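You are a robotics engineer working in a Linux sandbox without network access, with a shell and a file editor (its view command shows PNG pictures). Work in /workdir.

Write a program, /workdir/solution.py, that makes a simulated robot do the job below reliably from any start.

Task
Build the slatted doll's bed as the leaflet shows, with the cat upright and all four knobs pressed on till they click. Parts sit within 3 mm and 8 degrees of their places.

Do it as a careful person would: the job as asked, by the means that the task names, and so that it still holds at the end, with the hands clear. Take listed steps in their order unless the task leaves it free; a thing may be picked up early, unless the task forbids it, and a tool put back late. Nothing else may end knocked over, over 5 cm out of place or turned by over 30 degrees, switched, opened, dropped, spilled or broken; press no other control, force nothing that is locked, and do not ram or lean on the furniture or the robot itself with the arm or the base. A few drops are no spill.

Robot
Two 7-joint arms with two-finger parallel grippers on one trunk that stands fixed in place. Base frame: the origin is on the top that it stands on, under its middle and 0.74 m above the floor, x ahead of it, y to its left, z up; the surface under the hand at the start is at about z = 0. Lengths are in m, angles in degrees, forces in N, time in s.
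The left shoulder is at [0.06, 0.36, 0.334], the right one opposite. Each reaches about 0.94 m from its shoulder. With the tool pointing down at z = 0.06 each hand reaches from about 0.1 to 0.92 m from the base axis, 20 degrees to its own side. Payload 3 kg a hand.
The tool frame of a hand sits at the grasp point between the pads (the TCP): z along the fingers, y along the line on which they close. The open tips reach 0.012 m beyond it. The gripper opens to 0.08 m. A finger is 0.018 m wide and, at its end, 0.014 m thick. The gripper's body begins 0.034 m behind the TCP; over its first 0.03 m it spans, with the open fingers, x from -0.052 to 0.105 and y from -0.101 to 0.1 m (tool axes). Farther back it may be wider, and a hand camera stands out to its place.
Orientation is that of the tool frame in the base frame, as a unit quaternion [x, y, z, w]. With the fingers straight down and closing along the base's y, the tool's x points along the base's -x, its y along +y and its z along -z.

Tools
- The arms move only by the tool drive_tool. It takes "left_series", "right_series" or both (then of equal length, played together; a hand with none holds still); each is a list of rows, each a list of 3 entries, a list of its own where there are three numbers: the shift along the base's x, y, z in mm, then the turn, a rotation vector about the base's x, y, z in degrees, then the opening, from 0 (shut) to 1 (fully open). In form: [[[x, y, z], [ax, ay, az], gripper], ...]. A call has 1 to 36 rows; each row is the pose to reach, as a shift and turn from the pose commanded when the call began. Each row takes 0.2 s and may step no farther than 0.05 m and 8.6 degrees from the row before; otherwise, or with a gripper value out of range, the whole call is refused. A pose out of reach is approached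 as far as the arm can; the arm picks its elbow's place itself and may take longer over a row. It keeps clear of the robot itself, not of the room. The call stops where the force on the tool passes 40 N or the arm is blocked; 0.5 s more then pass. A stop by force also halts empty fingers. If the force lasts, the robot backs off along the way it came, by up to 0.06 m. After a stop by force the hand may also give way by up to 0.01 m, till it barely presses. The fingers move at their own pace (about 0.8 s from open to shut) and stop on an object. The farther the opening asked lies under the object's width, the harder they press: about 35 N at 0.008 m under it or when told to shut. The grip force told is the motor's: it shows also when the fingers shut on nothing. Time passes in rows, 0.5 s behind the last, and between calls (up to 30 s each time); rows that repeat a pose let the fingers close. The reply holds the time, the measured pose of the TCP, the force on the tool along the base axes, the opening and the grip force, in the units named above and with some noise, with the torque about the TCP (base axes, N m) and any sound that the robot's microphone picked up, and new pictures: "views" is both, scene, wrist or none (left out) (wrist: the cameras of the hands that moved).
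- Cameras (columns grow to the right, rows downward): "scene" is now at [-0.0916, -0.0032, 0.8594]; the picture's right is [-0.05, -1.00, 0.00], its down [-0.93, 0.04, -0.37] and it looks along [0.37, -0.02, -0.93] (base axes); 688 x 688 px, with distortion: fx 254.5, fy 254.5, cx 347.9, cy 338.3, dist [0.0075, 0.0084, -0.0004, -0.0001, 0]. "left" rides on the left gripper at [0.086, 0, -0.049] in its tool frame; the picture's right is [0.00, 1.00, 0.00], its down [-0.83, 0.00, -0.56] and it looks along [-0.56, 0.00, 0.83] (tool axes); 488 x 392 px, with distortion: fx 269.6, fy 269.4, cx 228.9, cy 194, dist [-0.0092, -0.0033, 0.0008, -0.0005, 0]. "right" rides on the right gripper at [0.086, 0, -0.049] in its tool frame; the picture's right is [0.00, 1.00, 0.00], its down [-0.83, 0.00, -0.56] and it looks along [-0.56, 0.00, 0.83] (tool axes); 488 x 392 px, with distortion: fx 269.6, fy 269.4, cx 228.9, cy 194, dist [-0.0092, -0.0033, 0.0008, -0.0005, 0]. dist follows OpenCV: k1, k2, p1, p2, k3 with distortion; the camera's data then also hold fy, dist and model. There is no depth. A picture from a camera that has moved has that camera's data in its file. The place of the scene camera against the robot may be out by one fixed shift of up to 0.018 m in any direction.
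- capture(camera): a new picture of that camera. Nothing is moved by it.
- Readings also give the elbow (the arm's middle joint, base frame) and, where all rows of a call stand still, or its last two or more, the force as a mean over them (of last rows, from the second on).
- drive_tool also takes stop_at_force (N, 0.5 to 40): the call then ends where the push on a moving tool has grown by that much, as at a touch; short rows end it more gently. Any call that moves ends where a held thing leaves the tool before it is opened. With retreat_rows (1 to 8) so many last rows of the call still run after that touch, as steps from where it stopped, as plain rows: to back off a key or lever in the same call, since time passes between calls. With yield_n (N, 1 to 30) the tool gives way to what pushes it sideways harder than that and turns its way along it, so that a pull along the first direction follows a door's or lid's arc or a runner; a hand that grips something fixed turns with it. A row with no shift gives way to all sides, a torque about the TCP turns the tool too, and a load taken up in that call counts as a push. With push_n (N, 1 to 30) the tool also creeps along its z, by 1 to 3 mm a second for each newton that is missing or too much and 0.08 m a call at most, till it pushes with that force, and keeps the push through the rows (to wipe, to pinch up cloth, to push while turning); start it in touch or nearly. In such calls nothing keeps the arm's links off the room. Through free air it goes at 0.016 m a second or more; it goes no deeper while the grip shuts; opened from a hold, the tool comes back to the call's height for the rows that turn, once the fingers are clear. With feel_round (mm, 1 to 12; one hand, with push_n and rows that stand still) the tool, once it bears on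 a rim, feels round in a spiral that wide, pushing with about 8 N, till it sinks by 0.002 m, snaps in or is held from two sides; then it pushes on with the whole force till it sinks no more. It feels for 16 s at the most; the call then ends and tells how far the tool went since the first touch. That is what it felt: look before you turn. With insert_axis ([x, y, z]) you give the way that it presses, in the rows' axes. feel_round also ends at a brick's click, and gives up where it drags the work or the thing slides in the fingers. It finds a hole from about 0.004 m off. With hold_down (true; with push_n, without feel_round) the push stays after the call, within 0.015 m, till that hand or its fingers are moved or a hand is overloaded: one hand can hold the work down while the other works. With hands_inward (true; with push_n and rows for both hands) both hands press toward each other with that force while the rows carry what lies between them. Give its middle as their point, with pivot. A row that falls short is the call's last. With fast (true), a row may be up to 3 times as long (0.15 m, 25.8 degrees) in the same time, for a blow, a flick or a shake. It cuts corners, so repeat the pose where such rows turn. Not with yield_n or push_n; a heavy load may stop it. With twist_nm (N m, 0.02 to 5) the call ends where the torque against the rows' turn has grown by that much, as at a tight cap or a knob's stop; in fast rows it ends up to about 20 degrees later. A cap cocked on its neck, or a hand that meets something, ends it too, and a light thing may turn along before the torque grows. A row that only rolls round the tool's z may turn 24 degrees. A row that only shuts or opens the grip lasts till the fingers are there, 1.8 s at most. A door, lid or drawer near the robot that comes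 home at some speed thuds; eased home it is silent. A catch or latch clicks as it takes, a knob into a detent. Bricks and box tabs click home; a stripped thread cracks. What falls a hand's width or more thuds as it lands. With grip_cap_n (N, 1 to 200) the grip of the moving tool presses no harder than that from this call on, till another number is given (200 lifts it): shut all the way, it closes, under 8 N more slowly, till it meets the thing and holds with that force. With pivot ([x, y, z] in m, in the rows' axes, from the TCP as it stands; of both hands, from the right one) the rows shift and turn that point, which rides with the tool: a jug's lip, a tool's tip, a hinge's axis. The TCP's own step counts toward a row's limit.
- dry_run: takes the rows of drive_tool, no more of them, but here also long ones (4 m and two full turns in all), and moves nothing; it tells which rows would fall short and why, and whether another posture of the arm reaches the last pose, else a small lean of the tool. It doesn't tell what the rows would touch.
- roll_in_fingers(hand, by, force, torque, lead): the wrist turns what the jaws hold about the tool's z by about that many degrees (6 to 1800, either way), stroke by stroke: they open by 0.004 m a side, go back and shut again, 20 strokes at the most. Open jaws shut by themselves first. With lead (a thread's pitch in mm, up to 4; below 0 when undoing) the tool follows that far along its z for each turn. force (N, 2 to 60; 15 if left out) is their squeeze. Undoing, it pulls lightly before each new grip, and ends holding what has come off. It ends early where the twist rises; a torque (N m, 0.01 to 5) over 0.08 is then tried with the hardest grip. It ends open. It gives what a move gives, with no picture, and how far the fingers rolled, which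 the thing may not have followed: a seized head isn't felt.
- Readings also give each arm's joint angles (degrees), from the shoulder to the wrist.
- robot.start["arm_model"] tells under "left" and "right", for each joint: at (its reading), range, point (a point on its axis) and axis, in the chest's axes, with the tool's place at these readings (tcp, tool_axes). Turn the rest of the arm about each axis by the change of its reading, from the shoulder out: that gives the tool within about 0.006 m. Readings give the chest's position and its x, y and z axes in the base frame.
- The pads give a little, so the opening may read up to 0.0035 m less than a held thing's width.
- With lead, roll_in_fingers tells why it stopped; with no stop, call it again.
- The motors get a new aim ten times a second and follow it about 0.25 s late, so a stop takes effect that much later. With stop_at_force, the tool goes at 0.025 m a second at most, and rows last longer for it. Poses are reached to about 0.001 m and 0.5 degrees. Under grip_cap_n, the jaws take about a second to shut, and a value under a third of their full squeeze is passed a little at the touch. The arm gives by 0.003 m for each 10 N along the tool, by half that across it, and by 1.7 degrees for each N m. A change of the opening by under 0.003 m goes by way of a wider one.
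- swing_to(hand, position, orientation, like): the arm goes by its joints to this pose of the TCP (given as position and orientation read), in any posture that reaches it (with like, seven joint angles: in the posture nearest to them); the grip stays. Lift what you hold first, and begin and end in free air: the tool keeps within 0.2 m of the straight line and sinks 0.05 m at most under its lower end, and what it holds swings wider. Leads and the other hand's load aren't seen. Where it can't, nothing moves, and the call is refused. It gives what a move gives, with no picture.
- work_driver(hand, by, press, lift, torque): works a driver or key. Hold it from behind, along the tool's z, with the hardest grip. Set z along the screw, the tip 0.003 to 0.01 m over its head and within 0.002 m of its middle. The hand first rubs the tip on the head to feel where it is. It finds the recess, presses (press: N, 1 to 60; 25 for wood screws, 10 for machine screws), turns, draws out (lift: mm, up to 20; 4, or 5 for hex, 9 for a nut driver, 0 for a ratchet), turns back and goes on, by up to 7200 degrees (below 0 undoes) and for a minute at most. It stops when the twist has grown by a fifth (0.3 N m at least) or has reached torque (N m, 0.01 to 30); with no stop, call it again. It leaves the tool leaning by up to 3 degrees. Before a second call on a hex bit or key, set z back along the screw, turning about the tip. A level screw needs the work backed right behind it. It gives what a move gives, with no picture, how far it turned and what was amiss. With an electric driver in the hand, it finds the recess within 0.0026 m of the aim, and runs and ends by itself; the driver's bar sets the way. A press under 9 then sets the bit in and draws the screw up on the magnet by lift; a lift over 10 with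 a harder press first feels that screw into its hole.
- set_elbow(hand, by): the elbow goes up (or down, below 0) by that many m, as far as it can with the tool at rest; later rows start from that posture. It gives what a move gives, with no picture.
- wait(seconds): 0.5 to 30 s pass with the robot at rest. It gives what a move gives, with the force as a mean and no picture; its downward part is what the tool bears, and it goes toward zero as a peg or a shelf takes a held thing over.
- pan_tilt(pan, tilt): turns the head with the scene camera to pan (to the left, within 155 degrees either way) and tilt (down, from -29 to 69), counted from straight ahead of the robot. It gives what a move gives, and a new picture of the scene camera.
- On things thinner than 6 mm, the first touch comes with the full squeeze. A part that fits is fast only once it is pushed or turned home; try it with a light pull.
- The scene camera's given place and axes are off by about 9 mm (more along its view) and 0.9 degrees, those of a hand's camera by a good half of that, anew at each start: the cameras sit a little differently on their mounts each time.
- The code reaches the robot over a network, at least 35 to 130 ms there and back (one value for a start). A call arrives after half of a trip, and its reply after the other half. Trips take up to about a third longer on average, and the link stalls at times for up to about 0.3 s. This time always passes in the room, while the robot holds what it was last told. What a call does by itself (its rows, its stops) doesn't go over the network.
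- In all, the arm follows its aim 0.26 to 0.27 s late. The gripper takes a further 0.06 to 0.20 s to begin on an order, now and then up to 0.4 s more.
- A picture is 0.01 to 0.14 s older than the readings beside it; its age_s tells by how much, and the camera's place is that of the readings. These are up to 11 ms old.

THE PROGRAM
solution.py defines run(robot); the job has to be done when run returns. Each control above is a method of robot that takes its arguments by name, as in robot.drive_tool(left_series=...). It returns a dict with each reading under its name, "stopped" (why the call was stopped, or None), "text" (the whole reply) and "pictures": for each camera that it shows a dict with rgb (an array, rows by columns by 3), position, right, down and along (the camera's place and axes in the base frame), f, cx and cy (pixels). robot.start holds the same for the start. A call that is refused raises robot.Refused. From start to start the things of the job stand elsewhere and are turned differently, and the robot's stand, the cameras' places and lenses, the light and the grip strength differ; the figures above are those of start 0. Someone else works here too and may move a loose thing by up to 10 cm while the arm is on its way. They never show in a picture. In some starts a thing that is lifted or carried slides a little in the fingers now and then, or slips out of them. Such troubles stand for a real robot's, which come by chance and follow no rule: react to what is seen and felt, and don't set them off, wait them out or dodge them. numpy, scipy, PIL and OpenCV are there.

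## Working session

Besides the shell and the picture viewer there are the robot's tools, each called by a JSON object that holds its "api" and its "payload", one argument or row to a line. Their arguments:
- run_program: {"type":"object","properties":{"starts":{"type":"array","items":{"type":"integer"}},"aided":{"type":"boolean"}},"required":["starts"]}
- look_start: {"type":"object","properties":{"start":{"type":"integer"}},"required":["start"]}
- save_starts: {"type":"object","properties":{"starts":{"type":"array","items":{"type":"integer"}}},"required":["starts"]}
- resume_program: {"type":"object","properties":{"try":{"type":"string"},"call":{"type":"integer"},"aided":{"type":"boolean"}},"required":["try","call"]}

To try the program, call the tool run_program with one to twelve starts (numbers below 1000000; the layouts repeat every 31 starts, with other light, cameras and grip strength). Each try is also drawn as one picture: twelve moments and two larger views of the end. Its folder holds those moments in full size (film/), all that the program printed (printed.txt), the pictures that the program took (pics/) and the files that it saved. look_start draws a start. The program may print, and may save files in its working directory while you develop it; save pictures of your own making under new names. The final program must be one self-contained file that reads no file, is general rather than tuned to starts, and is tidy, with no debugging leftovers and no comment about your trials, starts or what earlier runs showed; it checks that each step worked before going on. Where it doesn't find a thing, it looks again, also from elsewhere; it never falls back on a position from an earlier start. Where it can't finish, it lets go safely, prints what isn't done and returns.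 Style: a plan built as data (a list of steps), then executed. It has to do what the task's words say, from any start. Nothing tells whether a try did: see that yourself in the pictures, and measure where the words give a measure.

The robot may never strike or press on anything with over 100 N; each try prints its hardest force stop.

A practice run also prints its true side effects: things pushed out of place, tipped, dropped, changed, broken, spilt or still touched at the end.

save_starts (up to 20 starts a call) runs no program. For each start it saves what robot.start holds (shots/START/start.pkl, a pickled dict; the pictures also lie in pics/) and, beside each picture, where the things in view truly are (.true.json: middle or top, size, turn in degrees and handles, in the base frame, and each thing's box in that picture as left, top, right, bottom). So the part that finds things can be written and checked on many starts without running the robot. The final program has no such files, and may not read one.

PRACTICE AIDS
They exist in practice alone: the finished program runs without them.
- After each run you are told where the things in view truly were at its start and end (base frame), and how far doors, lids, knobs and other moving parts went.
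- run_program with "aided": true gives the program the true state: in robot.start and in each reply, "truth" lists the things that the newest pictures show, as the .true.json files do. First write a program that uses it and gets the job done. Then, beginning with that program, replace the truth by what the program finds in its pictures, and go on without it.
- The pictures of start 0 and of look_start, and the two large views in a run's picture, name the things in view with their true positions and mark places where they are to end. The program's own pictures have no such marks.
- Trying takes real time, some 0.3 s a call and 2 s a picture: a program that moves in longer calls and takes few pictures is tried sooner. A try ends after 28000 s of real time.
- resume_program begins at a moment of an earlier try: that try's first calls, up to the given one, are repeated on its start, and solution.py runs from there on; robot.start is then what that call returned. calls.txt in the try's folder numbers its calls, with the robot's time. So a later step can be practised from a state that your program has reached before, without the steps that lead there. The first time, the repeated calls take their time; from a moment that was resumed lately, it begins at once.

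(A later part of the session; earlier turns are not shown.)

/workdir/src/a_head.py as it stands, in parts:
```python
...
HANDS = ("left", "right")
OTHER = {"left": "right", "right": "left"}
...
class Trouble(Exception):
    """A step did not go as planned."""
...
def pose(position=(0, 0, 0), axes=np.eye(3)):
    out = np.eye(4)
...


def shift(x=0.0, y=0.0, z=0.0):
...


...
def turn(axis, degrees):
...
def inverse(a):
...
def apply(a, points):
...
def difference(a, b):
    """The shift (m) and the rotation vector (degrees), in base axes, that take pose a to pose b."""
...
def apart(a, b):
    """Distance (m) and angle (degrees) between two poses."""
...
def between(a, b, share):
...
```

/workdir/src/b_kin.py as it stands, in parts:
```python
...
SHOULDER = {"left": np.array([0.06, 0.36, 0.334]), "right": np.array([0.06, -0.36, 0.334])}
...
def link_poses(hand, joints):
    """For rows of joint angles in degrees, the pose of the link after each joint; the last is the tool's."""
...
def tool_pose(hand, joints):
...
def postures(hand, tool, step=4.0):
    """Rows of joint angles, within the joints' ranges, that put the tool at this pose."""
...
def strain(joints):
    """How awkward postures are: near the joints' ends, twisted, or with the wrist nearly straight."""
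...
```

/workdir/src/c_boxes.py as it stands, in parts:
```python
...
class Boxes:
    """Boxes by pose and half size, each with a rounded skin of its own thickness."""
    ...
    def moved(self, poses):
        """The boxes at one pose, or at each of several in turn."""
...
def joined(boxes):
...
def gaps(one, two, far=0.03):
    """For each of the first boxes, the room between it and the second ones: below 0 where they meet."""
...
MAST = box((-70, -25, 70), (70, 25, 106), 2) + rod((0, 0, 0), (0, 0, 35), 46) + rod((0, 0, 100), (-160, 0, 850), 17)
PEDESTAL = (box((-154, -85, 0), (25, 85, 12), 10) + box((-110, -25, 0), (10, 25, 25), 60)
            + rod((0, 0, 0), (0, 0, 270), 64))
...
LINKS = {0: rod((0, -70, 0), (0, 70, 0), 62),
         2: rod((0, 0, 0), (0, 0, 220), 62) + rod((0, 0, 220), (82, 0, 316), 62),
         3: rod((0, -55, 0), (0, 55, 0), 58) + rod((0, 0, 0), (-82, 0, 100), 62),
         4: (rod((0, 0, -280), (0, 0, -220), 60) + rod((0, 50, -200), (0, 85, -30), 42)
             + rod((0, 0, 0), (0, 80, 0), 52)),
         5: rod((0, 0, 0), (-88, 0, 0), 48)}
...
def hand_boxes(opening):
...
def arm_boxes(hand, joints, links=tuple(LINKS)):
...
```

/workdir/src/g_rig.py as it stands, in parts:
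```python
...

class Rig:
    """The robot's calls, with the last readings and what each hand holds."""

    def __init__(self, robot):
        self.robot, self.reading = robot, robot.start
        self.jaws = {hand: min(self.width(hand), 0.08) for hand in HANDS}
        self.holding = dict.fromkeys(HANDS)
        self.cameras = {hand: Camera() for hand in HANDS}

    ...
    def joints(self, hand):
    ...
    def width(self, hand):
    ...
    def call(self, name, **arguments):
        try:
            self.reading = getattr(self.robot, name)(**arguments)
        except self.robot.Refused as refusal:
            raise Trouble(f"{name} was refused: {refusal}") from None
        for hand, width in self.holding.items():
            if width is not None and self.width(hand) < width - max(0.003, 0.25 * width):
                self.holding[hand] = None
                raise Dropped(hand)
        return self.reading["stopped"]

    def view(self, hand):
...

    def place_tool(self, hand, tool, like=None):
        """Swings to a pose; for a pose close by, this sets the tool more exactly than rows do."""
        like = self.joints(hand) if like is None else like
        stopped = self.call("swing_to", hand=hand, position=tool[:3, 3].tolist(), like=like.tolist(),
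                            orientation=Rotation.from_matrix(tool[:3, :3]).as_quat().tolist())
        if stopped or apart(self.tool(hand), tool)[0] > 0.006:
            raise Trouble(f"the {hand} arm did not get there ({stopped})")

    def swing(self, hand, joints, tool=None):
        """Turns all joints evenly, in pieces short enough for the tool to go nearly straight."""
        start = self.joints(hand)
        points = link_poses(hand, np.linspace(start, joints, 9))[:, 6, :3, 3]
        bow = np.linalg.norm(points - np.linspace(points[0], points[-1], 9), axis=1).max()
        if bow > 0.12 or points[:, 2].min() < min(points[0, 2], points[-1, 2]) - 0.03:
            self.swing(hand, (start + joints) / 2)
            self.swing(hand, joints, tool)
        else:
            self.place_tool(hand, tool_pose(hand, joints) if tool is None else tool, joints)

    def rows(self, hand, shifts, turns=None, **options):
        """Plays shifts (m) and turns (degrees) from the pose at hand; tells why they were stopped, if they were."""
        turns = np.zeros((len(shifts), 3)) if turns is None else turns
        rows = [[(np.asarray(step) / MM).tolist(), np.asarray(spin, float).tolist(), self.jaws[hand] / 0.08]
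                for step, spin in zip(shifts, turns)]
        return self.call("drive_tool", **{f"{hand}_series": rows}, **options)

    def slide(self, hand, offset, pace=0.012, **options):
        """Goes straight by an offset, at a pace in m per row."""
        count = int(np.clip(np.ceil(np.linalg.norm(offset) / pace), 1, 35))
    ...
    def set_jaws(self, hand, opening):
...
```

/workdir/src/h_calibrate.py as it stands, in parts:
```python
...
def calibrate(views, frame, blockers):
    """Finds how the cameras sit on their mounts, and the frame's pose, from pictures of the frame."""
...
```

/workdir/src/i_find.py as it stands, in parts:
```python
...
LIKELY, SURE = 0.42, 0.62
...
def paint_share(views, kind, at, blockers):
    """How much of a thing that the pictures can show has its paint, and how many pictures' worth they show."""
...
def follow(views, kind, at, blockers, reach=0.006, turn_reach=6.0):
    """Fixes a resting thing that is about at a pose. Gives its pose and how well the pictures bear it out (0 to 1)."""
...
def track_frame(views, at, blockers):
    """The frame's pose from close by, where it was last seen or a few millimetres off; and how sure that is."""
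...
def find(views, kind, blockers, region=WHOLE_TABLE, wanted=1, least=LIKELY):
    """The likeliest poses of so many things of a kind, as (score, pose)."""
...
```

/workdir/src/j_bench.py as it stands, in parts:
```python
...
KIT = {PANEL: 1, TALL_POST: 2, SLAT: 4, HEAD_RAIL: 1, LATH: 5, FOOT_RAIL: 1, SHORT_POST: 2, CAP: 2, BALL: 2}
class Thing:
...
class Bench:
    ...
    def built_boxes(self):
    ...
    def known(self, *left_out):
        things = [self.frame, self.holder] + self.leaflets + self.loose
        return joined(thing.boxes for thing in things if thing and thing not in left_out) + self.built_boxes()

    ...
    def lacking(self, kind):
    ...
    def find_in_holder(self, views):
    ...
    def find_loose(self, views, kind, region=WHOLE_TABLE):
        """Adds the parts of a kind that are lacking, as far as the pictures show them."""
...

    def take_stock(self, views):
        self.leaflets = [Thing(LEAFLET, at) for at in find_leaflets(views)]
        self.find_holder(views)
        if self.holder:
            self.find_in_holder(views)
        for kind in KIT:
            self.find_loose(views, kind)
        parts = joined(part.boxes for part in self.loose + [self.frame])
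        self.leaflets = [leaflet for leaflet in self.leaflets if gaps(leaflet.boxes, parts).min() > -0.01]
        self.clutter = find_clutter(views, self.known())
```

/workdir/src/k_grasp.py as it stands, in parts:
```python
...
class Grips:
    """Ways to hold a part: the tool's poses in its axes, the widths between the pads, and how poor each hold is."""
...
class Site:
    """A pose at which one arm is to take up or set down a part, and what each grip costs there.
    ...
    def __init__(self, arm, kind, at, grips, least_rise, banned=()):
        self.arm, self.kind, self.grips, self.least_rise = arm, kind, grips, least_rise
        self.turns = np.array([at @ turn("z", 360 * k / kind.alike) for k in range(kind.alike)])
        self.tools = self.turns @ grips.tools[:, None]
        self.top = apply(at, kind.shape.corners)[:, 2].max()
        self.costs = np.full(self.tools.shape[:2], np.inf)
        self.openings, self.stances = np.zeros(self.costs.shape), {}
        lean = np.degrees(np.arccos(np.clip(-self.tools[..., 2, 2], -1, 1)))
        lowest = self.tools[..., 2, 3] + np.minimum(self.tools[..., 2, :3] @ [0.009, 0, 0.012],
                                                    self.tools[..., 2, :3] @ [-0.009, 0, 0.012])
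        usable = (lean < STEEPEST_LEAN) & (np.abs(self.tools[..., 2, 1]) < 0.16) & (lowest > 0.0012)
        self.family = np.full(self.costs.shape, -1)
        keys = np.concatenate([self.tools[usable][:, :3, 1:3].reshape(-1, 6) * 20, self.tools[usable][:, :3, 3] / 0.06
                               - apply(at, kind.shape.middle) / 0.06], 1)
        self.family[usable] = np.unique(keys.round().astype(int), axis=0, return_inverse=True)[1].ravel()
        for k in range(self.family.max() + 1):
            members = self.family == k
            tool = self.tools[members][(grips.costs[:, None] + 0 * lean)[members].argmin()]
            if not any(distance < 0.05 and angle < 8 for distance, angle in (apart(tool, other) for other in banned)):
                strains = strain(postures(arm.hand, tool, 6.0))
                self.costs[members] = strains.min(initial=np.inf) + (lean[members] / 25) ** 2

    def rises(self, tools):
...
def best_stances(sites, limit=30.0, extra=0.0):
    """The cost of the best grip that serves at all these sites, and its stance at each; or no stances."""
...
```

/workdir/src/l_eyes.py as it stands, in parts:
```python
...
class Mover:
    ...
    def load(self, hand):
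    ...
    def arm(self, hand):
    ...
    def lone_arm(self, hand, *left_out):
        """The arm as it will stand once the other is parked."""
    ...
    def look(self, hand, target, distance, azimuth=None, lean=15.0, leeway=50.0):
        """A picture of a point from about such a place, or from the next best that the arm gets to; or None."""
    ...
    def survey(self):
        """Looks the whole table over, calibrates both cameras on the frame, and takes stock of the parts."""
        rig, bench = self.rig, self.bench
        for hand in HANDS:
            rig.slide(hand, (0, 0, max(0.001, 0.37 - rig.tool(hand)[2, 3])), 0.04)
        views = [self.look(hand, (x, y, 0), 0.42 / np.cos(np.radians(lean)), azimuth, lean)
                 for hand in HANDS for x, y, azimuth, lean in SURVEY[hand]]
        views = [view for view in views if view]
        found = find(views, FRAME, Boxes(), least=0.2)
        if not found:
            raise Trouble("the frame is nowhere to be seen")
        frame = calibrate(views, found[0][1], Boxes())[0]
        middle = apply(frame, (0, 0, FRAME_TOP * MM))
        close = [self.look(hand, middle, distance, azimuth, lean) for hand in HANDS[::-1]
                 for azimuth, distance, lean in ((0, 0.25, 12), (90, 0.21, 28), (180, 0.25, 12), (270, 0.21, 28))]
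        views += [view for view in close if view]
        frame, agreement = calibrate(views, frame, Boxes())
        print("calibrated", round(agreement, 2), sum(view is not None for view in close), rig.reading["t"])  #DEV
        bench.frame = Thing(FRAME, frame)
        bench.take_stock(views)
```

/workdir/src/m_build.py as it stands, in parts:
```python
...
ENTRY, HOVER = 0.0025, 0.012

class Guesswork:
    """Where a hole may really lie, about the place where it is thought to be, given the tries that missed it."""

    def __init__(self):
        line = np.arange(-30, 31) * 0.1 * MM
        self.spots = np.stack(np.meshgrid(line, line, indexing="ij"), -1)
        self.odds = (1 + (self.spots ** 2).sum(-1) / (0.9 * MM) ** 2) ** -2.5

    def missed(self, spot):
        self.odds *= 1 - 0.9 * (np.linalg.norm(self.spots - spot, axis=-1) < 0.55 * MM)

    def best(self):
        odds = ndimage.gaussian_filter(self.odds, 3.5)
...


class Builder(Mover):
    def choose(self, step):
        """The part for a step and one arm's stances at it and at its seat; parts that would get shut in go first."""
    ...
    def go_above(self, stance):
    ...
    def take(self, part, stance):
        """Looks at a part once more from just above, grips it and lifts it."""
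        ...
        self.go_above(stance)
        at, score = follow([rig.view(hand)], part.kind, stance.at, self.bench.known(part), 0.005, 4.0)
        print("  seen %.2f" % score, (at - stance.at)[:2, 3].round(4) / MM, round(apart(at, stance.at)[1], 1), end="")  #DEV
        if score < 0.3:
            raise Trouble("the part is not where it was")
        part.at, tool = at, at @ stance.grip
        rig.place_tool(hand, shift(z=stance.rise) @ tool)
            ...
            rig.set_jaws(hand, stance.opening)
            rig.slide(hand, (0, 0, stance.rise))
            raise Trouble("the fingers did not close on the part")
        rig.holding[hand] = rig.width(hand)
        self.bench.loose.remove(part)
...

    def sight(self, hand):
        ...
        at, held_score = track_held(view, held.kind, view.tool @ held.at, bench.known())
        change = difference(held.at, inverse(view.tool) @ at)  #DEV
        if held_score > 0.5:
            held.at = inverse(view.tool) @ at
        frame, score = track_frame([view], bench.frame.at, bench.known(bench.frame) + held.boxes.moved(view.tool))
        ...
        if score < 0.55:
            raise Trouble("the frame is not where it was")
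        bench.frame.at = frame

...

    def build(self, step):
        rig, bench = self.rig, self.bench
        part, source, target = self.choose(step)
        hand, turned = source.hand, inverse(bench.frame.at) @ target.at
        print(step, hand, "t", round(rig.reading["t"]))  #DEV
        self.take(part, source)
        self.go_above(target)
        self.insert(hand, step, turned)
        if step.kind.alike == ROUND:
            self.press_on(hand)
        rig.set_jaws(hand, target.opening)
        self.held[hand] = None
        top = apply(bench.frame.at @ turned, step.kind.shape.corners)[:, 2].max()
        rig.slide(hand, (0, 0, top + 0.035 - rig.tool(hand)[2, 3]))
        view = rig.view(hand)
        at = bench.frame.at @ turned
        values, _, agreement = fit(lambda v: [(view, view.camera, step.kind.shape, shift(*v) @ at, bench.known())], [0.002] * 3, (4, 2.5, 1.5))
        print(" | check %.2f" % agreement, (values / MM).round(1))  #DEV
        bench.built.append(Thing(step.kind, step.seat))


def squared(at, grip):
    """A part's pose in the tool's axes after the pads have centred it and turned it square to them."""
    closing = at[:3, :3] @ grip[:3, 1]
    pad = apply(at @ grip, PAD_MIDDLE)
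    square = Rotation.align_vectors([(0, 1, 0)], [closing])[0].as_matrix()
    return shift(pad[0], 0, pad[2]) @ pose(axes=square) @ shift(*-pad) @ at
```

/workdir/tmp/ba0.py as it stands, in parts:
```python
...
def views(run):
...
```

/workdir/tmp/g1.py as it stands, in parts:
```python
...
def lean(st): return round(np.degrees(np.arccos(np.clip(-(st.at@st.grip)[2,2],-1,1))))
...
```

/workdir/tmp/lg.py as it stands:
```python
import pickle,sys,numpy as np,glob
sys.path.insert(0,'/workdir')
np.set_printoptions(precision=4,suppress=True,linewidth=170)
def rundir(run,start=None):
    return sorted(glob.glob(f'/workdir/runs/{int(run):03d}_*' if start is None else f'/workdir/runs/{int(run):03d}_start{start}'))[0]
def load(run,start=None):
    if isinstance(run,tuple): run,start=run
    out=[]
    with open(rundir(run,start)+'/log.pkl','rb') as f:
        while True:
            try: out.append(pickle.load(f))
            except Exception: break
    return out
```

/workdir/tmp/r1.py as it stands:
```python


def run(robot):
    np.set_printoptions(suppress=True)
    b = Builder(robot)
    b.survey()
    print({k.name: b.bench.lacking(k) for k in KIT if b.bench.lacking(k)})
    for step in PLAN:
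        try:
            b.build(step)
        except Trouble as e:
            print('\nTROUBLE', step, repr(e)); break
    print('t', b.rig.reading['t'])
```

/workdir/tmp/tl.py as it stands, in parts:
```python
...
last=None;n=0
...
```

{"api": "run_program", "payload": {
  "starts": [4]
}}

```text
start 4: the program ran to its end; ended at 686 s after 221 calls; force stops 0; side effects: none; picture: runs/018_start4/film.png
truly, at the start (base frame, m): doll bed frame middle [0.329, -0.045, 0.025], turned -92.0 degrees; bed lath middle [0.307, -0.255, 0.006], turned -88.0 degrees; bed lath middle [0.299, -0.337, 0.006], turned 93.0 degrees; bed lath middle [0.083, -0.19, 0.006], turned -32.0 degrees; bed lath middle [0.31, -0.478, 0.006], turned 89.0 degrees; bed lath middle [0.315, -0.403, 0.006], turned -84.0 degrees; headboard slat middle [0.257, 0.356, 0.06], turned -98.0 degrees; headboard slat middle [0.251, 0.304, 0.06], turned -98.0 degrees; headboard slat middle [0.244, 0.253, 0.06], turned -98.0 degrees; headboard slat middle [0.237, 0.201, 0.06], turned -98.0 degrees; footboard panel middle [0.186, 0.289, 0.04], turned -98.0 degrees; tall bed post middle [0.319, 0.348, 0.069], turned -98.0 degrees; tall bed post middle [0.312, 0.296, 0.069], turned -98.0 degrees; head rail middle [0.434, -0.324, 0.008], turned -10.0 degrees; short bed post middle [0.483, 0.314, 0.043], turned 42.0 degrees; short bed post middle [0.207, 0.14, 0.043], turned -154.0 degrees
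truly, at the end (base frame, m): bed lath middle [0.299, -0.337, 0.006], turned 93.0 degrees; bed lath middle [0.083, -0.19, 0.006], turned -32.0 degrees; bed lath middle [0.31, -0.478, 0.006], turned 89.0 degrees; bed lath middle [0.315, -0.403, 0.006], turned -84.0 degrees; footboard panel middle [0.186, 0.289, 0.04], turned -98.0 degrees; head rail middle [0.434, -0.324, 0.008], turned -10.0 degrees; foot rail middle [0.555, -0.276, 0.008], turned -160.0 degrees
[-55.0, -35, 0, 125, 0, 90, -45] 65 70
[-100, -20, 0, 100, 0, 90, -45] 64 70
[-55, -10, 0, 20, 0, 90, -45] 62 70
```

```bash
cd /workdir/tmp
cat > k1.py <<'E'
from vis import *
rows=[];last=None
for n,kw,r in load(18,4):
    if n=='swing_to' and kw['hand']=='left':
        tool=pose(kw['position'],Rotation.from_quat(kw['orientation']).as_matrix()); q=np.array(kw['like'])
        ref='refused' in r
        if not ref: q=np.array(r['left_joint angles'])
        qo=np.array(last['right_joint angles']); P=link_poses('left',q)[0]; O=link_poses('right',qo)[0]
        ped=PEDESTAL.moved(shift(*SHOULDER['right'][:2]))
        mine={'hand':hand_boxes(.08).moved(tool),'l5':LINKS[5].moved(P[5]),'l4':LINKS[4].moved(P[4])}
        oth={'ped':ped,'sh':LINKS[0].moved(O[0]),'up':LINKS[2].moved(O[2]),'rest':arm_boxes('right',qo,(3,4,5))+hand_boxes(.08).moved(O[6]),'mast':MAST}
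        g={b:min(gaps(mine[a],oth[b],.3).min() for a in mine) for b in oth}
        rows.append((ref,np.array(kw['position']),q,g,np.abs(q-np.array(kw['like'])).max(),np.array(last['left_joint angles']),round(qo[0]),np.degrees(np.arccos(-tool[2,2]))))
    if 'left_position' in r: last=r
print('refused')
for r in rows:
    if r[0]: print(r[6],r[1].round(2),r[2].round().astype(int),{k:round(v*1e3) for k,v in r[3].items()},round(r[7]),'from',r[5].round().astype(int))
print('closest ok')
for r in sorted([r for r in rows if not r[0]],key=lambda r:min(r[3].values()))[:10]: print(r[6],r[1].round(2),r[2].round().astype(int),{k:round(v*1e3) for k,v in r[3].items()},round(r[4]))
print('deviation from like',np.percentile([r[4] for r in rows if not r[0]],[50,75,90,97,100]))
E
python k1.py
```

```text
refused
-53 [ 0.3  -0.19  0.23] [ 73  28   0  93 -21  82 -37] {'ped': 123, 'sh': 42, 'up': 101, 'rest': 148, 'mast': 185} 30 from [ 80   3 -17 118  18  54 105]
-53 [ 0.18 -0.49  0.33] [  71   49   17   57   -8   46 -190] {'ped': 57, 'sh': 23, 'up': 24, 'rest': 89, 'mast': 172} 30 from [ 69  47   2  54  -2  78 -32]/workdir/tmp/k1.py:13: RuntimeWarning: invalid value encountered in arccos
  rows.append((ref,np.array(kw['position']),q,g,np.abs(q-np.array(kw['like'])).max(),np.array(last['left_joint angles']),round(qo[0]),np.degrees(np.arccos(-tool[2,2]))))
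Traceback (most recent call last):
  File "/workdir/tmp/k1.py", line 17, in <module>
    if r[0]: print(r[6],r[1].round(2),r[2].round().astype(int),{k:round(v*1e3) for k,v in r[3].items()},round(r[7]),'from',r[5].round().astype(int))
                                                                                                        ~~~~~^^^^^^
ValueError: cannot convert float NaN to integer
```

```bash
cd /workdir/tmp && sed -i 's/np.arccos(-tool\[2,2\])/np.arccos(min(1,-tool[2,2]))/; s/,.from.,r\[5\].round().astype(int))/)/' k1.py && python k1.py | sed "s/'//g"
```

```text
refused
-53 [ 0.3  -0.19  0.23] [ 73  28   0  93 -21  82 -37] {ped: 123, sh: 42, up: 101, rest: 148, mast: 185} 30
-53 [ 0.18 -0.49  0.33] [  71   49   17   57   -8   46 -190] {ped: 57, sh: 23, up: 24, rest: 89, mast: 172} 30
-53 [ 0.28 -0.41  0.21] [75 65 -1 33  1 81  5] {ped: 70, sh: 46, up: 72, rest: 114, mast: 178} 0
-53 [ 0.1  -0.19  0.25] [ 81   6   4 124  -1  50  -7] {ped: 61, sh: 16, up: 24, rest: 51, mast: 122} 0
-53 [ 0.22 -0.14  0.25] [ 87   2 -14 130   1  49  65] {ped: 114, sh: 46, up: 113, rest: 140, mast: 168} 0
-96 [ 0.23 -0.28  0.19] [ 74  28   1 100  -1  52 -46] {ped: 71, sh: 20, up: 56, rest: 139, mast: 173} 0
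-96 [ 0.19 -0.19  0.3 ] [71 19  0 96 17 90 32] {ped: 67, sh: 18, up: 40, rest: 128, mast: 201} 30
-96 [ 0.3  -0.34  0.2 ] [  69   41    3   77   -2   62 -106] {ped: 122, sh: 57, up: 106, rest: 164, mast: 207} 0
-96 [ 0.28 -0.32  0.32] [  73   31   -2   75    1   73 -136] {ped: 119, sh: 33, up: 79, rest: 80, mast: 194} 0
-95 [ 0.38 -0.28  0.24] [ 70  53  -1  50 -21  97 -46] {ped: 148, sh: 70, up: 122, rest: 176, mast: 212} 30
-95 [ 0.28 -0.39  0.22] [  73   52    1   56   -1   72 -145] {ped: 102, sh: 38, up: 78, rest: 146, mast: 190} 0
-55 [ 0.31 -0.36  0.26] [  74   30   -4   96  -18   27 -145] {ped: 87, sh: 21, up: 62, rest: 119, mast: 189} 30
-55 [ 0.07 -0.13  0.28] [  56   -3   28  129   17   61 -124] {ped: 66, sh: 31, up: 44, rest: 121, mast: 115} 15
-55 [ 0.22 -0.2   0.35] [ 55   6  19 109  -2  65   8] {ped: 110, sh: 21, up: 62, rest: 79, mast: 196} 0
-56 [ 0.05 -0.13  0.24] [ 105   -2  -14  136   -1   47 -157] {ped: 59, sh: 28, up: 59, rest: 161, mast: 64} 0
-56 [ 0.13 -0.11  0.34] [ -4 -55  78 122  23  78  89] {ped: 124, sh: 49, up: 35, rest: 107, mast: 17} 30
-56 [ 0.32 -0.32  0.2 ] [66 39  3 80 -2 60 14] {ped: 104, sh: 54, up: 106, rest: 184, mast: 221} 0
-58 [ 0.23 -0.25  0.36] [  67   21    5   84    9   85 -136] {ped: 105, sh: 19, up: 61, rest: 84, mast: 209} 15
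-58 [ 0.29 -0.36  0.19] [ 76  47  -1  69 -16  66 101] {ped: 42, sh: 13, up: 65, rest: 139, mast: 171} 15
closest ok
-96 [ 0.16 -0.19  0.26] [ 77   7   3 120   0  53 -22] {ped: 77, sh: 60, up: 17, rest: 97, mast: 149} 3
-96 [ 0.17 -0.22  0.26] [ 80  11  -4 116  20  51  89] {ped: 47, sh: 27, up: 17, rest: 129, mast: 161} 1
-55 [ 0.19 -0.18  0.35] [ 84   8  -5 104  -8  80 -34] {ped: 121, sh: 38, up: 35, rest: 19, mast: 154} 2
-53 [ 0.23 -0.44  0.33] [ 64  59  21  35  10  78 -72] {ped: 85, sh: 21, up: 60, rest: 109, mast: 224} 6
-57 [ 0.13 -0.15  0.24] [  54    6   21  128   33   58 -121] {ped: 69, sh: 21, up: 80, rest: 207, mast: 144} 2
-55 [ 0.29 -0.2   0.34] [130  35 -69  96   3  78 102] {ped: 106, sh: 23, up: 52, rest: 34, mast: 48} 2
-95 [ 0.28 -0.24  0.23] [  73   19   -1  112  -18   42 -111] {ped: 98, sh: 25, up: 61, rest: 136, mast: 186} 3
-58 [ 0.21 -0.26  0.3 ] [ 73  15  -3 107  36  59 -99] {ped: 103, sh: 26, up: 91, rest: 175, mast: 200} 4
-96 [ 0.22 -0.2   0.2 ] [ 71  15   3 120  -1  45  53] {ped: 64, sh: 28, up: 61, rest: 163, mast: 173} 1
-95 [ 0.32 -0.34  0.27] [70 33  1 86 -9 49 32] {ped: 108, sh: 28, up: 88, rest: 110, mast: 201} 1
deviation from like [ 2.1695  3.5728  6.1198 10.6635 36.4959]
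```

```bash
cd /workdir/tmp && cat > k2.py <<'E'
from vis import *
rows=[];last=None
def seg(a,b,n=12): return np.linspace(a,b,n)
for run in ((18,4),(17,4)):
  for n,kw,r in load(run):
    if n=='swing_to' and kw['hand']=='left':
        q=np.array(kw['like']); ref='refused' in r
        if not ref: q=np.array(r['left_joint angles'])
        f=[]
        for qq in (q[None],np.linspace(last['left_joint angles'],q,12)):
            P=link_poses('left',qq); S=SHOULDER['right']
            j7=P[:,5,:3,3]+P[:,5,:3,:3]@[-.088,0,0]
            f+=[np.linalg.norm(x-S,axis=-1).min() for x in (seg(P[:,3,:3,3],P[:,4,:3,3]),P[:,4,:3,3],j7,seg(j7,P[:,6,:3,3]))]
        P=link_poses('left',q)[0]; own=[apply(inverse(P[k]),S) for k in (4,)]
        O=link_poses('right',last['right_joint angles'])[0]
        rows.append((ref,np.array(f)*1e3,own[0]*1e3,apply(inverse(O[0]),P[4,:3,3])*1e3))
    if 'left_position' in r: last=r
np.set_printoptions(precision=0)
rows.sort(key=lambda r:r[1][0])
for r in rows[:62]: print('X' if r[0] else ' ',r[1][:4],r[1][4:5],r[2],r[3])
print([r[1][0].round() for r in rows[62:] if r[0]])
E
python k2.py | sed 's/\.//g' | tr -s ' '
```

```text
X [182 182 218 167] [182] [ 126 -111 71] [ 32 124 129]
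X [189 189 186 185] [189] [ -6 -182 54] [ 24 176 65]
X [203 203 196 182] [203] [ 31 -180 90] [ 4 190 73]
X [211 212 238 223] [211] [ 85 -195 -8] [ 89 174 83]
X [222 222 239 220] [222] [ 87 -203 29] [-75 188 92]
X [227 227 224 211] [227] [ 37 -208 82] [ 22 214 73]
X [231 231 199 188] [231] [ -23 -185 137] [-178 131 67]
X [246 246 251 240] [246] [ 51 -233 60] [ 37 232 73]
X [247 247 251 240] [247] [ 49 -234 64] [ 38 233 73]
X [247 247 251 240] [247] [ 49 -234 64] [ 38 233 73]
X [248 248 252 241] [248] [ 49 -235 63] [ 38 234 73]
X [248 248 250 238] [237] [ 50 -233 70] [-128 199 77]
 [253 253 199 181] [253] [ -59 -154 191] [-219 95 82]
X [256 256 219 219] [256] [ -29 -211 142] [-21 229 114]
X [259 259 233 224] [259] [ -76 -222 112] [-23 248 72]
 [260 260 215 214] [260] [ -75 -200 147] [-103 222 85]
 [268 268 262 244] [268] [ 33 -242 111] [-155 187 114]
 [268 268 249 215] [268] [ -10 -215 161] [-224 131 67]
 [269 273 315 298] [269] [ 138 -234 -25] [-80 260 22]
X [270 270 281 271] [270] [ 61 -259 41] [ 55 254 73]
X [274 274 285 284] [274] [ 16 -273 7] [-89 232 114]
 [274 274 227 227] [274] [ -23 -210 174] [-54 246 107]
 [274 274 281 279] [274] [ -3 -271 42] [-140 231 48]
X [275 275 277 266] [275] [ 46 -262 70] [ 27 263 75]
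 [275 275 198 196] [275] [ 15 -110 252] [-130 191 149]
 [279 279 284 266] [268] [ 73 -260 71] [-118 208 144]
 [281 281 304 272] [281] [ 113 -243 82] [ 42 239 141]
 [282 282 259 250] [274] [ 43 -248 127] [-75 190 195]
 [285 288 314 191] [281] [ 258 -128 8] [ 88 219 166]
 [287 287 235 229] [278] [-110 -201 173] [-235 142 83]
 [288 288 292 201] [288] [ 204 -193 63] [ 37 192 212]
 [290 290 303 261] [290] [ 152 -245 31] [ 74 233 156]
 [290 290 294 271] [290] [ 83 -264 86] [ 24 245 154]
X [290 290 216 178] [290] [-70 -55 276] [-187 185 123]
 [291 291 238 227] [291] [ -95 -195 195] [-260 110 71]
 [292 292 290 218] [290] [ 10 -216 197] [-140 250 59]
 [294 294 255 186] [290] [ 34 -170 237] [-248 93 126]
 [296 296 300 284] [296] [ 74 -278 71] [-151 235 98]
 [296 296 309 301] [296] [ 66 -288 29] [ 73 278 73]
 [298 298 235 193] [298] [ -35 -125 268] [-259 58 135]
 [300 300 309 299] [292] [ 79 -289 14] [ 9 212 212]
 [301 301 322 247] [301] [ 186 -216 95] [-189 223 70]
X [301 301 297 225] [301] [ 169 -223 110] [-142 180 194]
 [301 301 288 224] [298] [ 138 -224 146] [-27 239 181]
 [301 301 283 283] [301] [ -58 -282 89] [ 32 269 132]
 [304 304 303 296] [304] [ 73 -292 37] [ 66 280 96]
 [304 304 279 264] [304] [ -51 -261 148] [-50 290 78]
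 [307 307 299 255] [307] [ 114 -254 128] [ 8 263 157]
 [307 307 337 233] [307] [ 255 -168 30] [-122 247 135]
 [308 308 223 219] [308] [-122 -44 280] [-291 -7 103]
 [309 309 296 283] [308] [ 65 -283 106] [ -9 286 117]
 [312 312 327 298] [267] [ 132 -281 29] [-128 251 134]
 [313 313 315 230] [313] [ 108 -224 190] [-122 278 76]
 [313 313 291 243] [313] [ 85 -241 182] [-206 174 160]
 [314 314 289 268] [314] [ 39 -265 163] [-88 286 94]
 [314 314 284 231] [314] [ 37 -223 218] [-119 269 109]
 [316 316 298 269] [316] [ 2 -269 167] [-34 262 173]
 [316 316 232 223] [315] [-191 -48 248] [-248 185 68]
 [317 317 319 274] [317] [ 139 -269 94] [-162 219 163]
 [318 320 334 260] [318] [ 209 -242 4] [ 73 231 208]
 [318 318 279 277] [315] [ -36 -263 176] [-38 304 86]
 [319 319 239 239] [310] [-176 -116 239] [-191 243 77]
[npfloat64(3230), npfloat64(3340), npfloat64(3340), npfloat64(3370), npfloat64(3490), npfloat64(3550), npfloat64(3590)]
```

```bash
cd /workdir/tmp && cat > k3.py <<'E'
from lg import *
L=load(int(sys.argv[1]),int(sys.argv[2])); last=L[0][2]
np.set_printoptions(precision=1)
for i,(n,kw,r) in enumerate(L):
    if 'refused' in r or n in('start','capture'): continue
    h=kw.get('hand') or ('left' if 'left_series' in kw else 'right'); p=np.array(r[h+'_position'])*1e3; p0=np.array(last[h+'_position'])*1e3
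    if int(sys.argv[3])<=i<int(sys.argv[4]):
        if n=='swing_to': print(i,'swing',p-p0,'err',p-np.array(kw['position'])*1e3)
        else: s=np.array(kw[h+'_series'][-1][0]); print(i,'drive',s,'err',p-p0-s,r['stopped'] or '',r[h+'_ft_force'])
    last=r
E
python k3.py 16 0 54 72; python k3.py 16 4 52 67
```

```text
55 swing [-1.   0.2  0.3] err [0.3 0.2 0.2]
56 drive [ -0.3  -0.2 -40.2] err [1.2 0.2 0.8]  [-0.7, 0.1, -0.4]
57 drive [0. 0. 0.] err [ 0.   0.  -0.1]  [0.0, 0.7, -0.7]
58 drive [ 0.  0. 40.] err [ 0.4 -0.2 -0.5]  [0.2, 0.0, -0.9]
59 swing [-0.4 -0.7 60.1] err [-0.1 -0.5  0.1]
60 swing [ 17.5 247.3 -33.3] err [-0.3  0.  -0.5]
62 swing [  1.2  -0.5 -11.1] err [ 0.2 -0.  -0. ]
63 drive [-0.2 -0.1 -3. ] err [-1.1 -0.7  0.2]  [-0.1, -0.3, -0.5]
64 drive [  1.1   0.7 -10.7] err [1.4 0.6 4.3] stopped in row 10 (right hand): the force on the tool changed by as much as was asked; the commanded pose now lies on the row's line, as far along as the tool got [-0.5, 0.2, 0.7]
65 drive [0. 0. 3.] err [ 0.  -0.1  0. ]  [-0.5, -0.6, -0.2]
66 drive [-1.4 -0.5 -7.3] err [-0.2  0.2  1.8] stopped in row 9 (right hand): the force on the tool changed by as much as was asked; the commanded pose now lies on the row's line, as far along as the tool got [1.3, -0.5, 0.3]
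67 drive [0. 0. 0.] err [-1.1  0.  -0.1]  [0.2, 0.8, 0.4]
68 drive [ 0.   0.  28.4] err [ 0.9 -1.  -1.7]  [0.7, 0.0, 0.3]
70 drive [0. 0. 0.] err [0. 0. 0.]  [-0.4, 0.4, 0.0]
71 swing [ 272.6 -469.5  241.3] err [-0.2 -0.7 -0.1]
52 swing [1.5 0.2 0.5] err [-0.5 -0.3 -0.3]
53 drive [  0.5   0.3 -39.7] err [-0.3  0.4  0.9]  [-0.2, 0.3, 0.7]
54 drive [0. 0. 0.] err [-0.1  0.1 -0.1]  [-0.3, -0.8, 0.6]
55 drive [ 0.  0. 40.] err [ 1.3  0.1 -0.6]  [-0.2, -0.1, -0.4]
56 swing [ 15.8 129.5  87.4] err [0.  0.5 0.1]
57 swing [ -0.1  -0.9 -59.7] err [-0.1 -0.4  0.4]
59 swing [-0.1  0.7 -9.4] err [-0.  -0.1 -0.2]
60 drive [-0.1  0.1 -2.8] err [-0.   0.1  0.1]  [0.3, -0.3, -0.1]
61 drive [  0.   -0.1 -10.6] err [ 0.2 -0.2  2. ] stopped in row 12 (left hand): the force on the tool changed by as much as was asked; the commanded pose now lies on the row's line, as far along as the tool got [1.5, 0.5, 1.4]
62 drive [0. 0. 0.] err [-1.   0.3 -0.2]  [0.1, -0.5, -1.3]
63 drive [ 0.   0.  25.5] err [0.3 0.  0.2]  [-0.4, -0.6, 0.4]
65 drive [0. 0. 0.] err [ 0.2  0.1 -0.3]  [0.8, -0.3, -0.4]
66 swing [-241.4  -66.1   26. ] err [-0.1 -0.3 -0.1]
```

```bash
cd /workdir && python - <<'E'
p='src/g_rig.py'; s=open(p).read()
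a=s.index('    def place_tool'); b=s.index('    def swing(')
s=s[:a]+'''    def place_tool(self, hand, tool, like=None):
        """Swings to a pose. Near the robot's own body, where a swing is refused, rows take the tool the same way."""
        start = self.joints(hand)
        try:
            stopped = self.call("swing_to", hand=hand, position=tool[:3, 3].tolist(),
                                orientation=Rotation.from_matrix(tool[:3, :3]).as_quat().tolist(),
                                like=(start if like is None else like).tolist())
        except Refusal:
            way = [] if like is None else np.linspace(start, like, int(np.abs(like - start).max() / 4) + 2)[1:-1]
            stopped = self.trace(hand, [tool_pose(hand, joints) for joints in way] + [tool])
        if stopped or apart(self.tool(hand), tool)[0] > 0.006:
            raise Trouble(f"the {hand} arm did not get there ({stopped})")

    def trace(self, hand, tools):
        """Takes the tool through poses by rows; tells why they were stopped, if they were."""
        way = [self.tool(hand)]
        for tool in tools:
            distance, angle = apart(way[-1], tool)
            count = int(max(distance / 0.03, angle / 7)) + 1
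            way += [between(way[-1], tool, k / count) for k in range(1, count + 1)]
        for first in range(1, len(way), 20):
            some = way[first:first + 20]
            stopped = self.rows(hand, *zip(*(difference(way[first - 1], tool) for tool in some + some[-1:])))
            if stopped or apart(self.tool(hand), some[-1])[0] > 0.01:
                return stopped or "it fell short"
        return None

'''+s[b:]
s=s.replace('''class Rig:''','''class Refusal(Trouble):
    """The robot would not carry out a call."""


class Rig:''').replace('raise Trouble(f"{name} was refused','raise Refusal(f"{name} was refused')
open(p,'w').write(s)

p='src/b_kin.py'; s=open(p).read()
open(p,'w').write(s)

p='src/k_grasp.py'; s=open(p).read()
s=s.replace('''                strains = strain(postures(arm.hand, tool, 6.0))
                self.costs[members] = strains.min(initial=np.inf) + (lean[members] / 25) ** 2
''','''                crowded = np.linalg.norm(apply(tool, (0, 0, -0.207)) - SHOULDER[OTHER[arm.hand]]) < 0.3
                effort = strain(postures(arm.hand, tool, 6.0)).min(initial=np.inf) + 3.0 * crowded
                self.costs[members] = effort + (lean[members] / 25) ** 2
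''')
open(p,'w').write(s)

p='src/j_bench.py'; s=open(p).read()
s=s.replace('''    def take_stock(self''','''    def missing(self, view, blockers=Boxes()):
        """The loose parts that a picture ought to show and doesn't."""
        shares = [paint_share([view], part.kind, part.at, self.known(part) + blockers) for part in self.loose]
        return [part for part, (painted, shown) in zip(self.loose, shares) if shown > 0.7 and painted < 0.25]

    def update(self, views, region):
        """Brings up to date whatever these pictures show, and looks in a region for the parts that are lacking."""
        for thing in [self.frame, self.holder] + self.loose:
            others = self.known(thing)
            if thing and paint_share(views, thing.kind, thing.at, others)[1] > 0.7:
                at, score = follow(views, thing.kind, thing.at, others, 0.004, 3.0)
                if score > LIKELY:
                    thing.at = at
                elif thing in self.loose:
                    self.loose.remove(thing)
                else:
                    self.find_again(views, thing, region)
        for kind in KIT:
            self.find_loose(views, kind, region)
        self.clutter = self.clutter[gaps(self.clutter, joined(part.boxes for part in self.loose)) > 0]

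    def find_again(self, views, thing, region):
        """Finds the frame or the holder after it was moved, taking it that it wasn't turned end for end."""
        others = joined(other.boxes for other in self.leaflets + self.loose)
        for _, at in find(views, thing.kind, others, region, least=0.3):
            thing.at = at if (at[:2, 0] @ thing.at[:2, 0]) > 0 else at @ turn("z", 180)
            if thing is self.holder:
                self.find_in_holder(views)

    def take_stock(self''')
s=s.replace('''joined(thing.boxes for thing in things if thing and thing not in left_out) + self.built_boxes()''','''joined(thing.boxes for thing in things if thing and thing not in left_out) + self.built_boxes()''')
open(p,'w').write(s)

p='src/l_eyes.py'; s=open(p).read()
s=s.replace('''        print("calibrated"''','''        frame = max((track_frame(views[-6:], at, Boxes()) for at in (frame, frame @ turn("z", 180))),
                    key=lambda found: found[1])[0]
        frame, agreement = calibrate(views, frame, Boxes())
        print("calibrated"''').replace('''        frame, agreement = calibrate(views, frame, Boxes())
        frame = max''','''        frame = calibrate(views, frame, Boxes())[0]
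        frame = max''')
s+='''
    def review(self, hand, point, distance=0.3):
        """Looks at the surroundings of a point from opposite sides, and brings what is known of them up to date."""
        point, views = np.array([point[0], point[1], 0.0]), []
        for eye in (hand, OTHER[hand]):
            for azimuth in (0, 180, 90, 270):
                if len(views) < 2:
                    views += filter(None, [self.look(eye, point, distance, azimuth)])
        if views:
            self.bench.update(views, point[:2] + np.array([[-1], [1]]) * 0.9 * distance)
'''
open(p,'w').write(s)

p='src/m_build.py'; s=open(p).read()
s=s.replace('''class Guesswork:''','''class Misplaced(Trouble):
    """A thing is not where it was last seen."""

    def __init__(self, thing):
        super().__init__(f"the {thing.kind.name} is not where it was")
        self.point = thing.middle


class Guesswork:''')
s=s.replace('''        at, score = follow([rig.view(hand)], part.kind''','''        view = rig.view(hand)
        at, score = follow([view], part.kind''')
s=s.replace('''        if score < 0.3:
            raise Trouble("the part is not where it was")
''','''        for gone in [part] * (score < 0.33) + self.bench.missing(view):
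            self.bench.loose.remove(gone)
            raise Misplaced(gone)
''')
s=s.replace('''raise Trouble("the frame is not where it was")''','raise Misplaced(bench.frame)')
s=s.replace('''        rig.slide(hand, (0, 0, stance.rise))

    def sight''','''        rig.view(hand)  #DEV
        rig.slide(hand, (0, 0, stance.rise))

    def sight''')
s=s.replace('''        if held_score > 0.5:
''','''        if held_score > 0.5 and max(np.abs(change[0]).max() / 0.0032, np.abs(change[1]).max() / 1.2) > 1:
''').replace('''inverse(view.tool) @ at)  #DEV''','''inverse(view.tool) @ at)''')
a=s.index('    def build(self'); b=s.index('        self.go_above(target)')
s=s[:a]+'''    def build(self, step):
        rig, bench = self.rig, self.bench
        hand = next((hand for hand in HANDS if self.held[hand]), None)
        if hand is None:
            part, source, target = self.choose(step)
            hand = self.active = source.hand
            print(str(step).replace(" at ", ""), hand[0], round(rig.reading["t"]), end="")  #DEV
            self.take(part, source)
        else:
            grips = Grips(inverse(self.held[hand].at), rig.width(hand), 0.0)
            stances = best_stances([Site(self.lone_arm(hand), step.kind, bench.frame.at @ step.seat, grips, step.depth + HOVER)])[1]
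            if not stances:
                raise Trouble("the part can't be brought to its seat")
            target = stances[0]
        turned = inverse(bench.frame.at) @ target.at
'''+s[b:]
s=s.replace('''        bench.built.append(Thing(step.kind, step.seat))
''','''        bench.built.append(Thing(step.kind, step.seat))

    def carry_out(self, step):
        """Builds one part in, trying again after whatever goes wrong on the way."""
        for _ in range(5):
            try:
                return self.build(step)
            except Dropped:
                print("\\n DROPPED", self.rig.reading["t"], self.rig.tool(self.active)[:3, 3].round(3), self.rig.reading["stopped"])  #DEV
                self.held[self.active] = None
                self.rig.set_jaws(self.active, 0.04)
                self.review(self.active, self.rig.tool(self.active)[:3, 3], 0.36)
            except Misplaced as trouble:
                print("\\n", trouble)  #DEV
                self.review(self.active, trouble.point)
        raise Trouble("it went wrong too often")
''')
open(p,'w').write(s)
p='tmp/r1.py'; s=open(p).read()
s=s.replace('b.build(step)','b.carry_out(step)'); open(p,'w').write(s)
E
./build.sh dev tmp/r1.py
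```

```text
1756 solution.py
```

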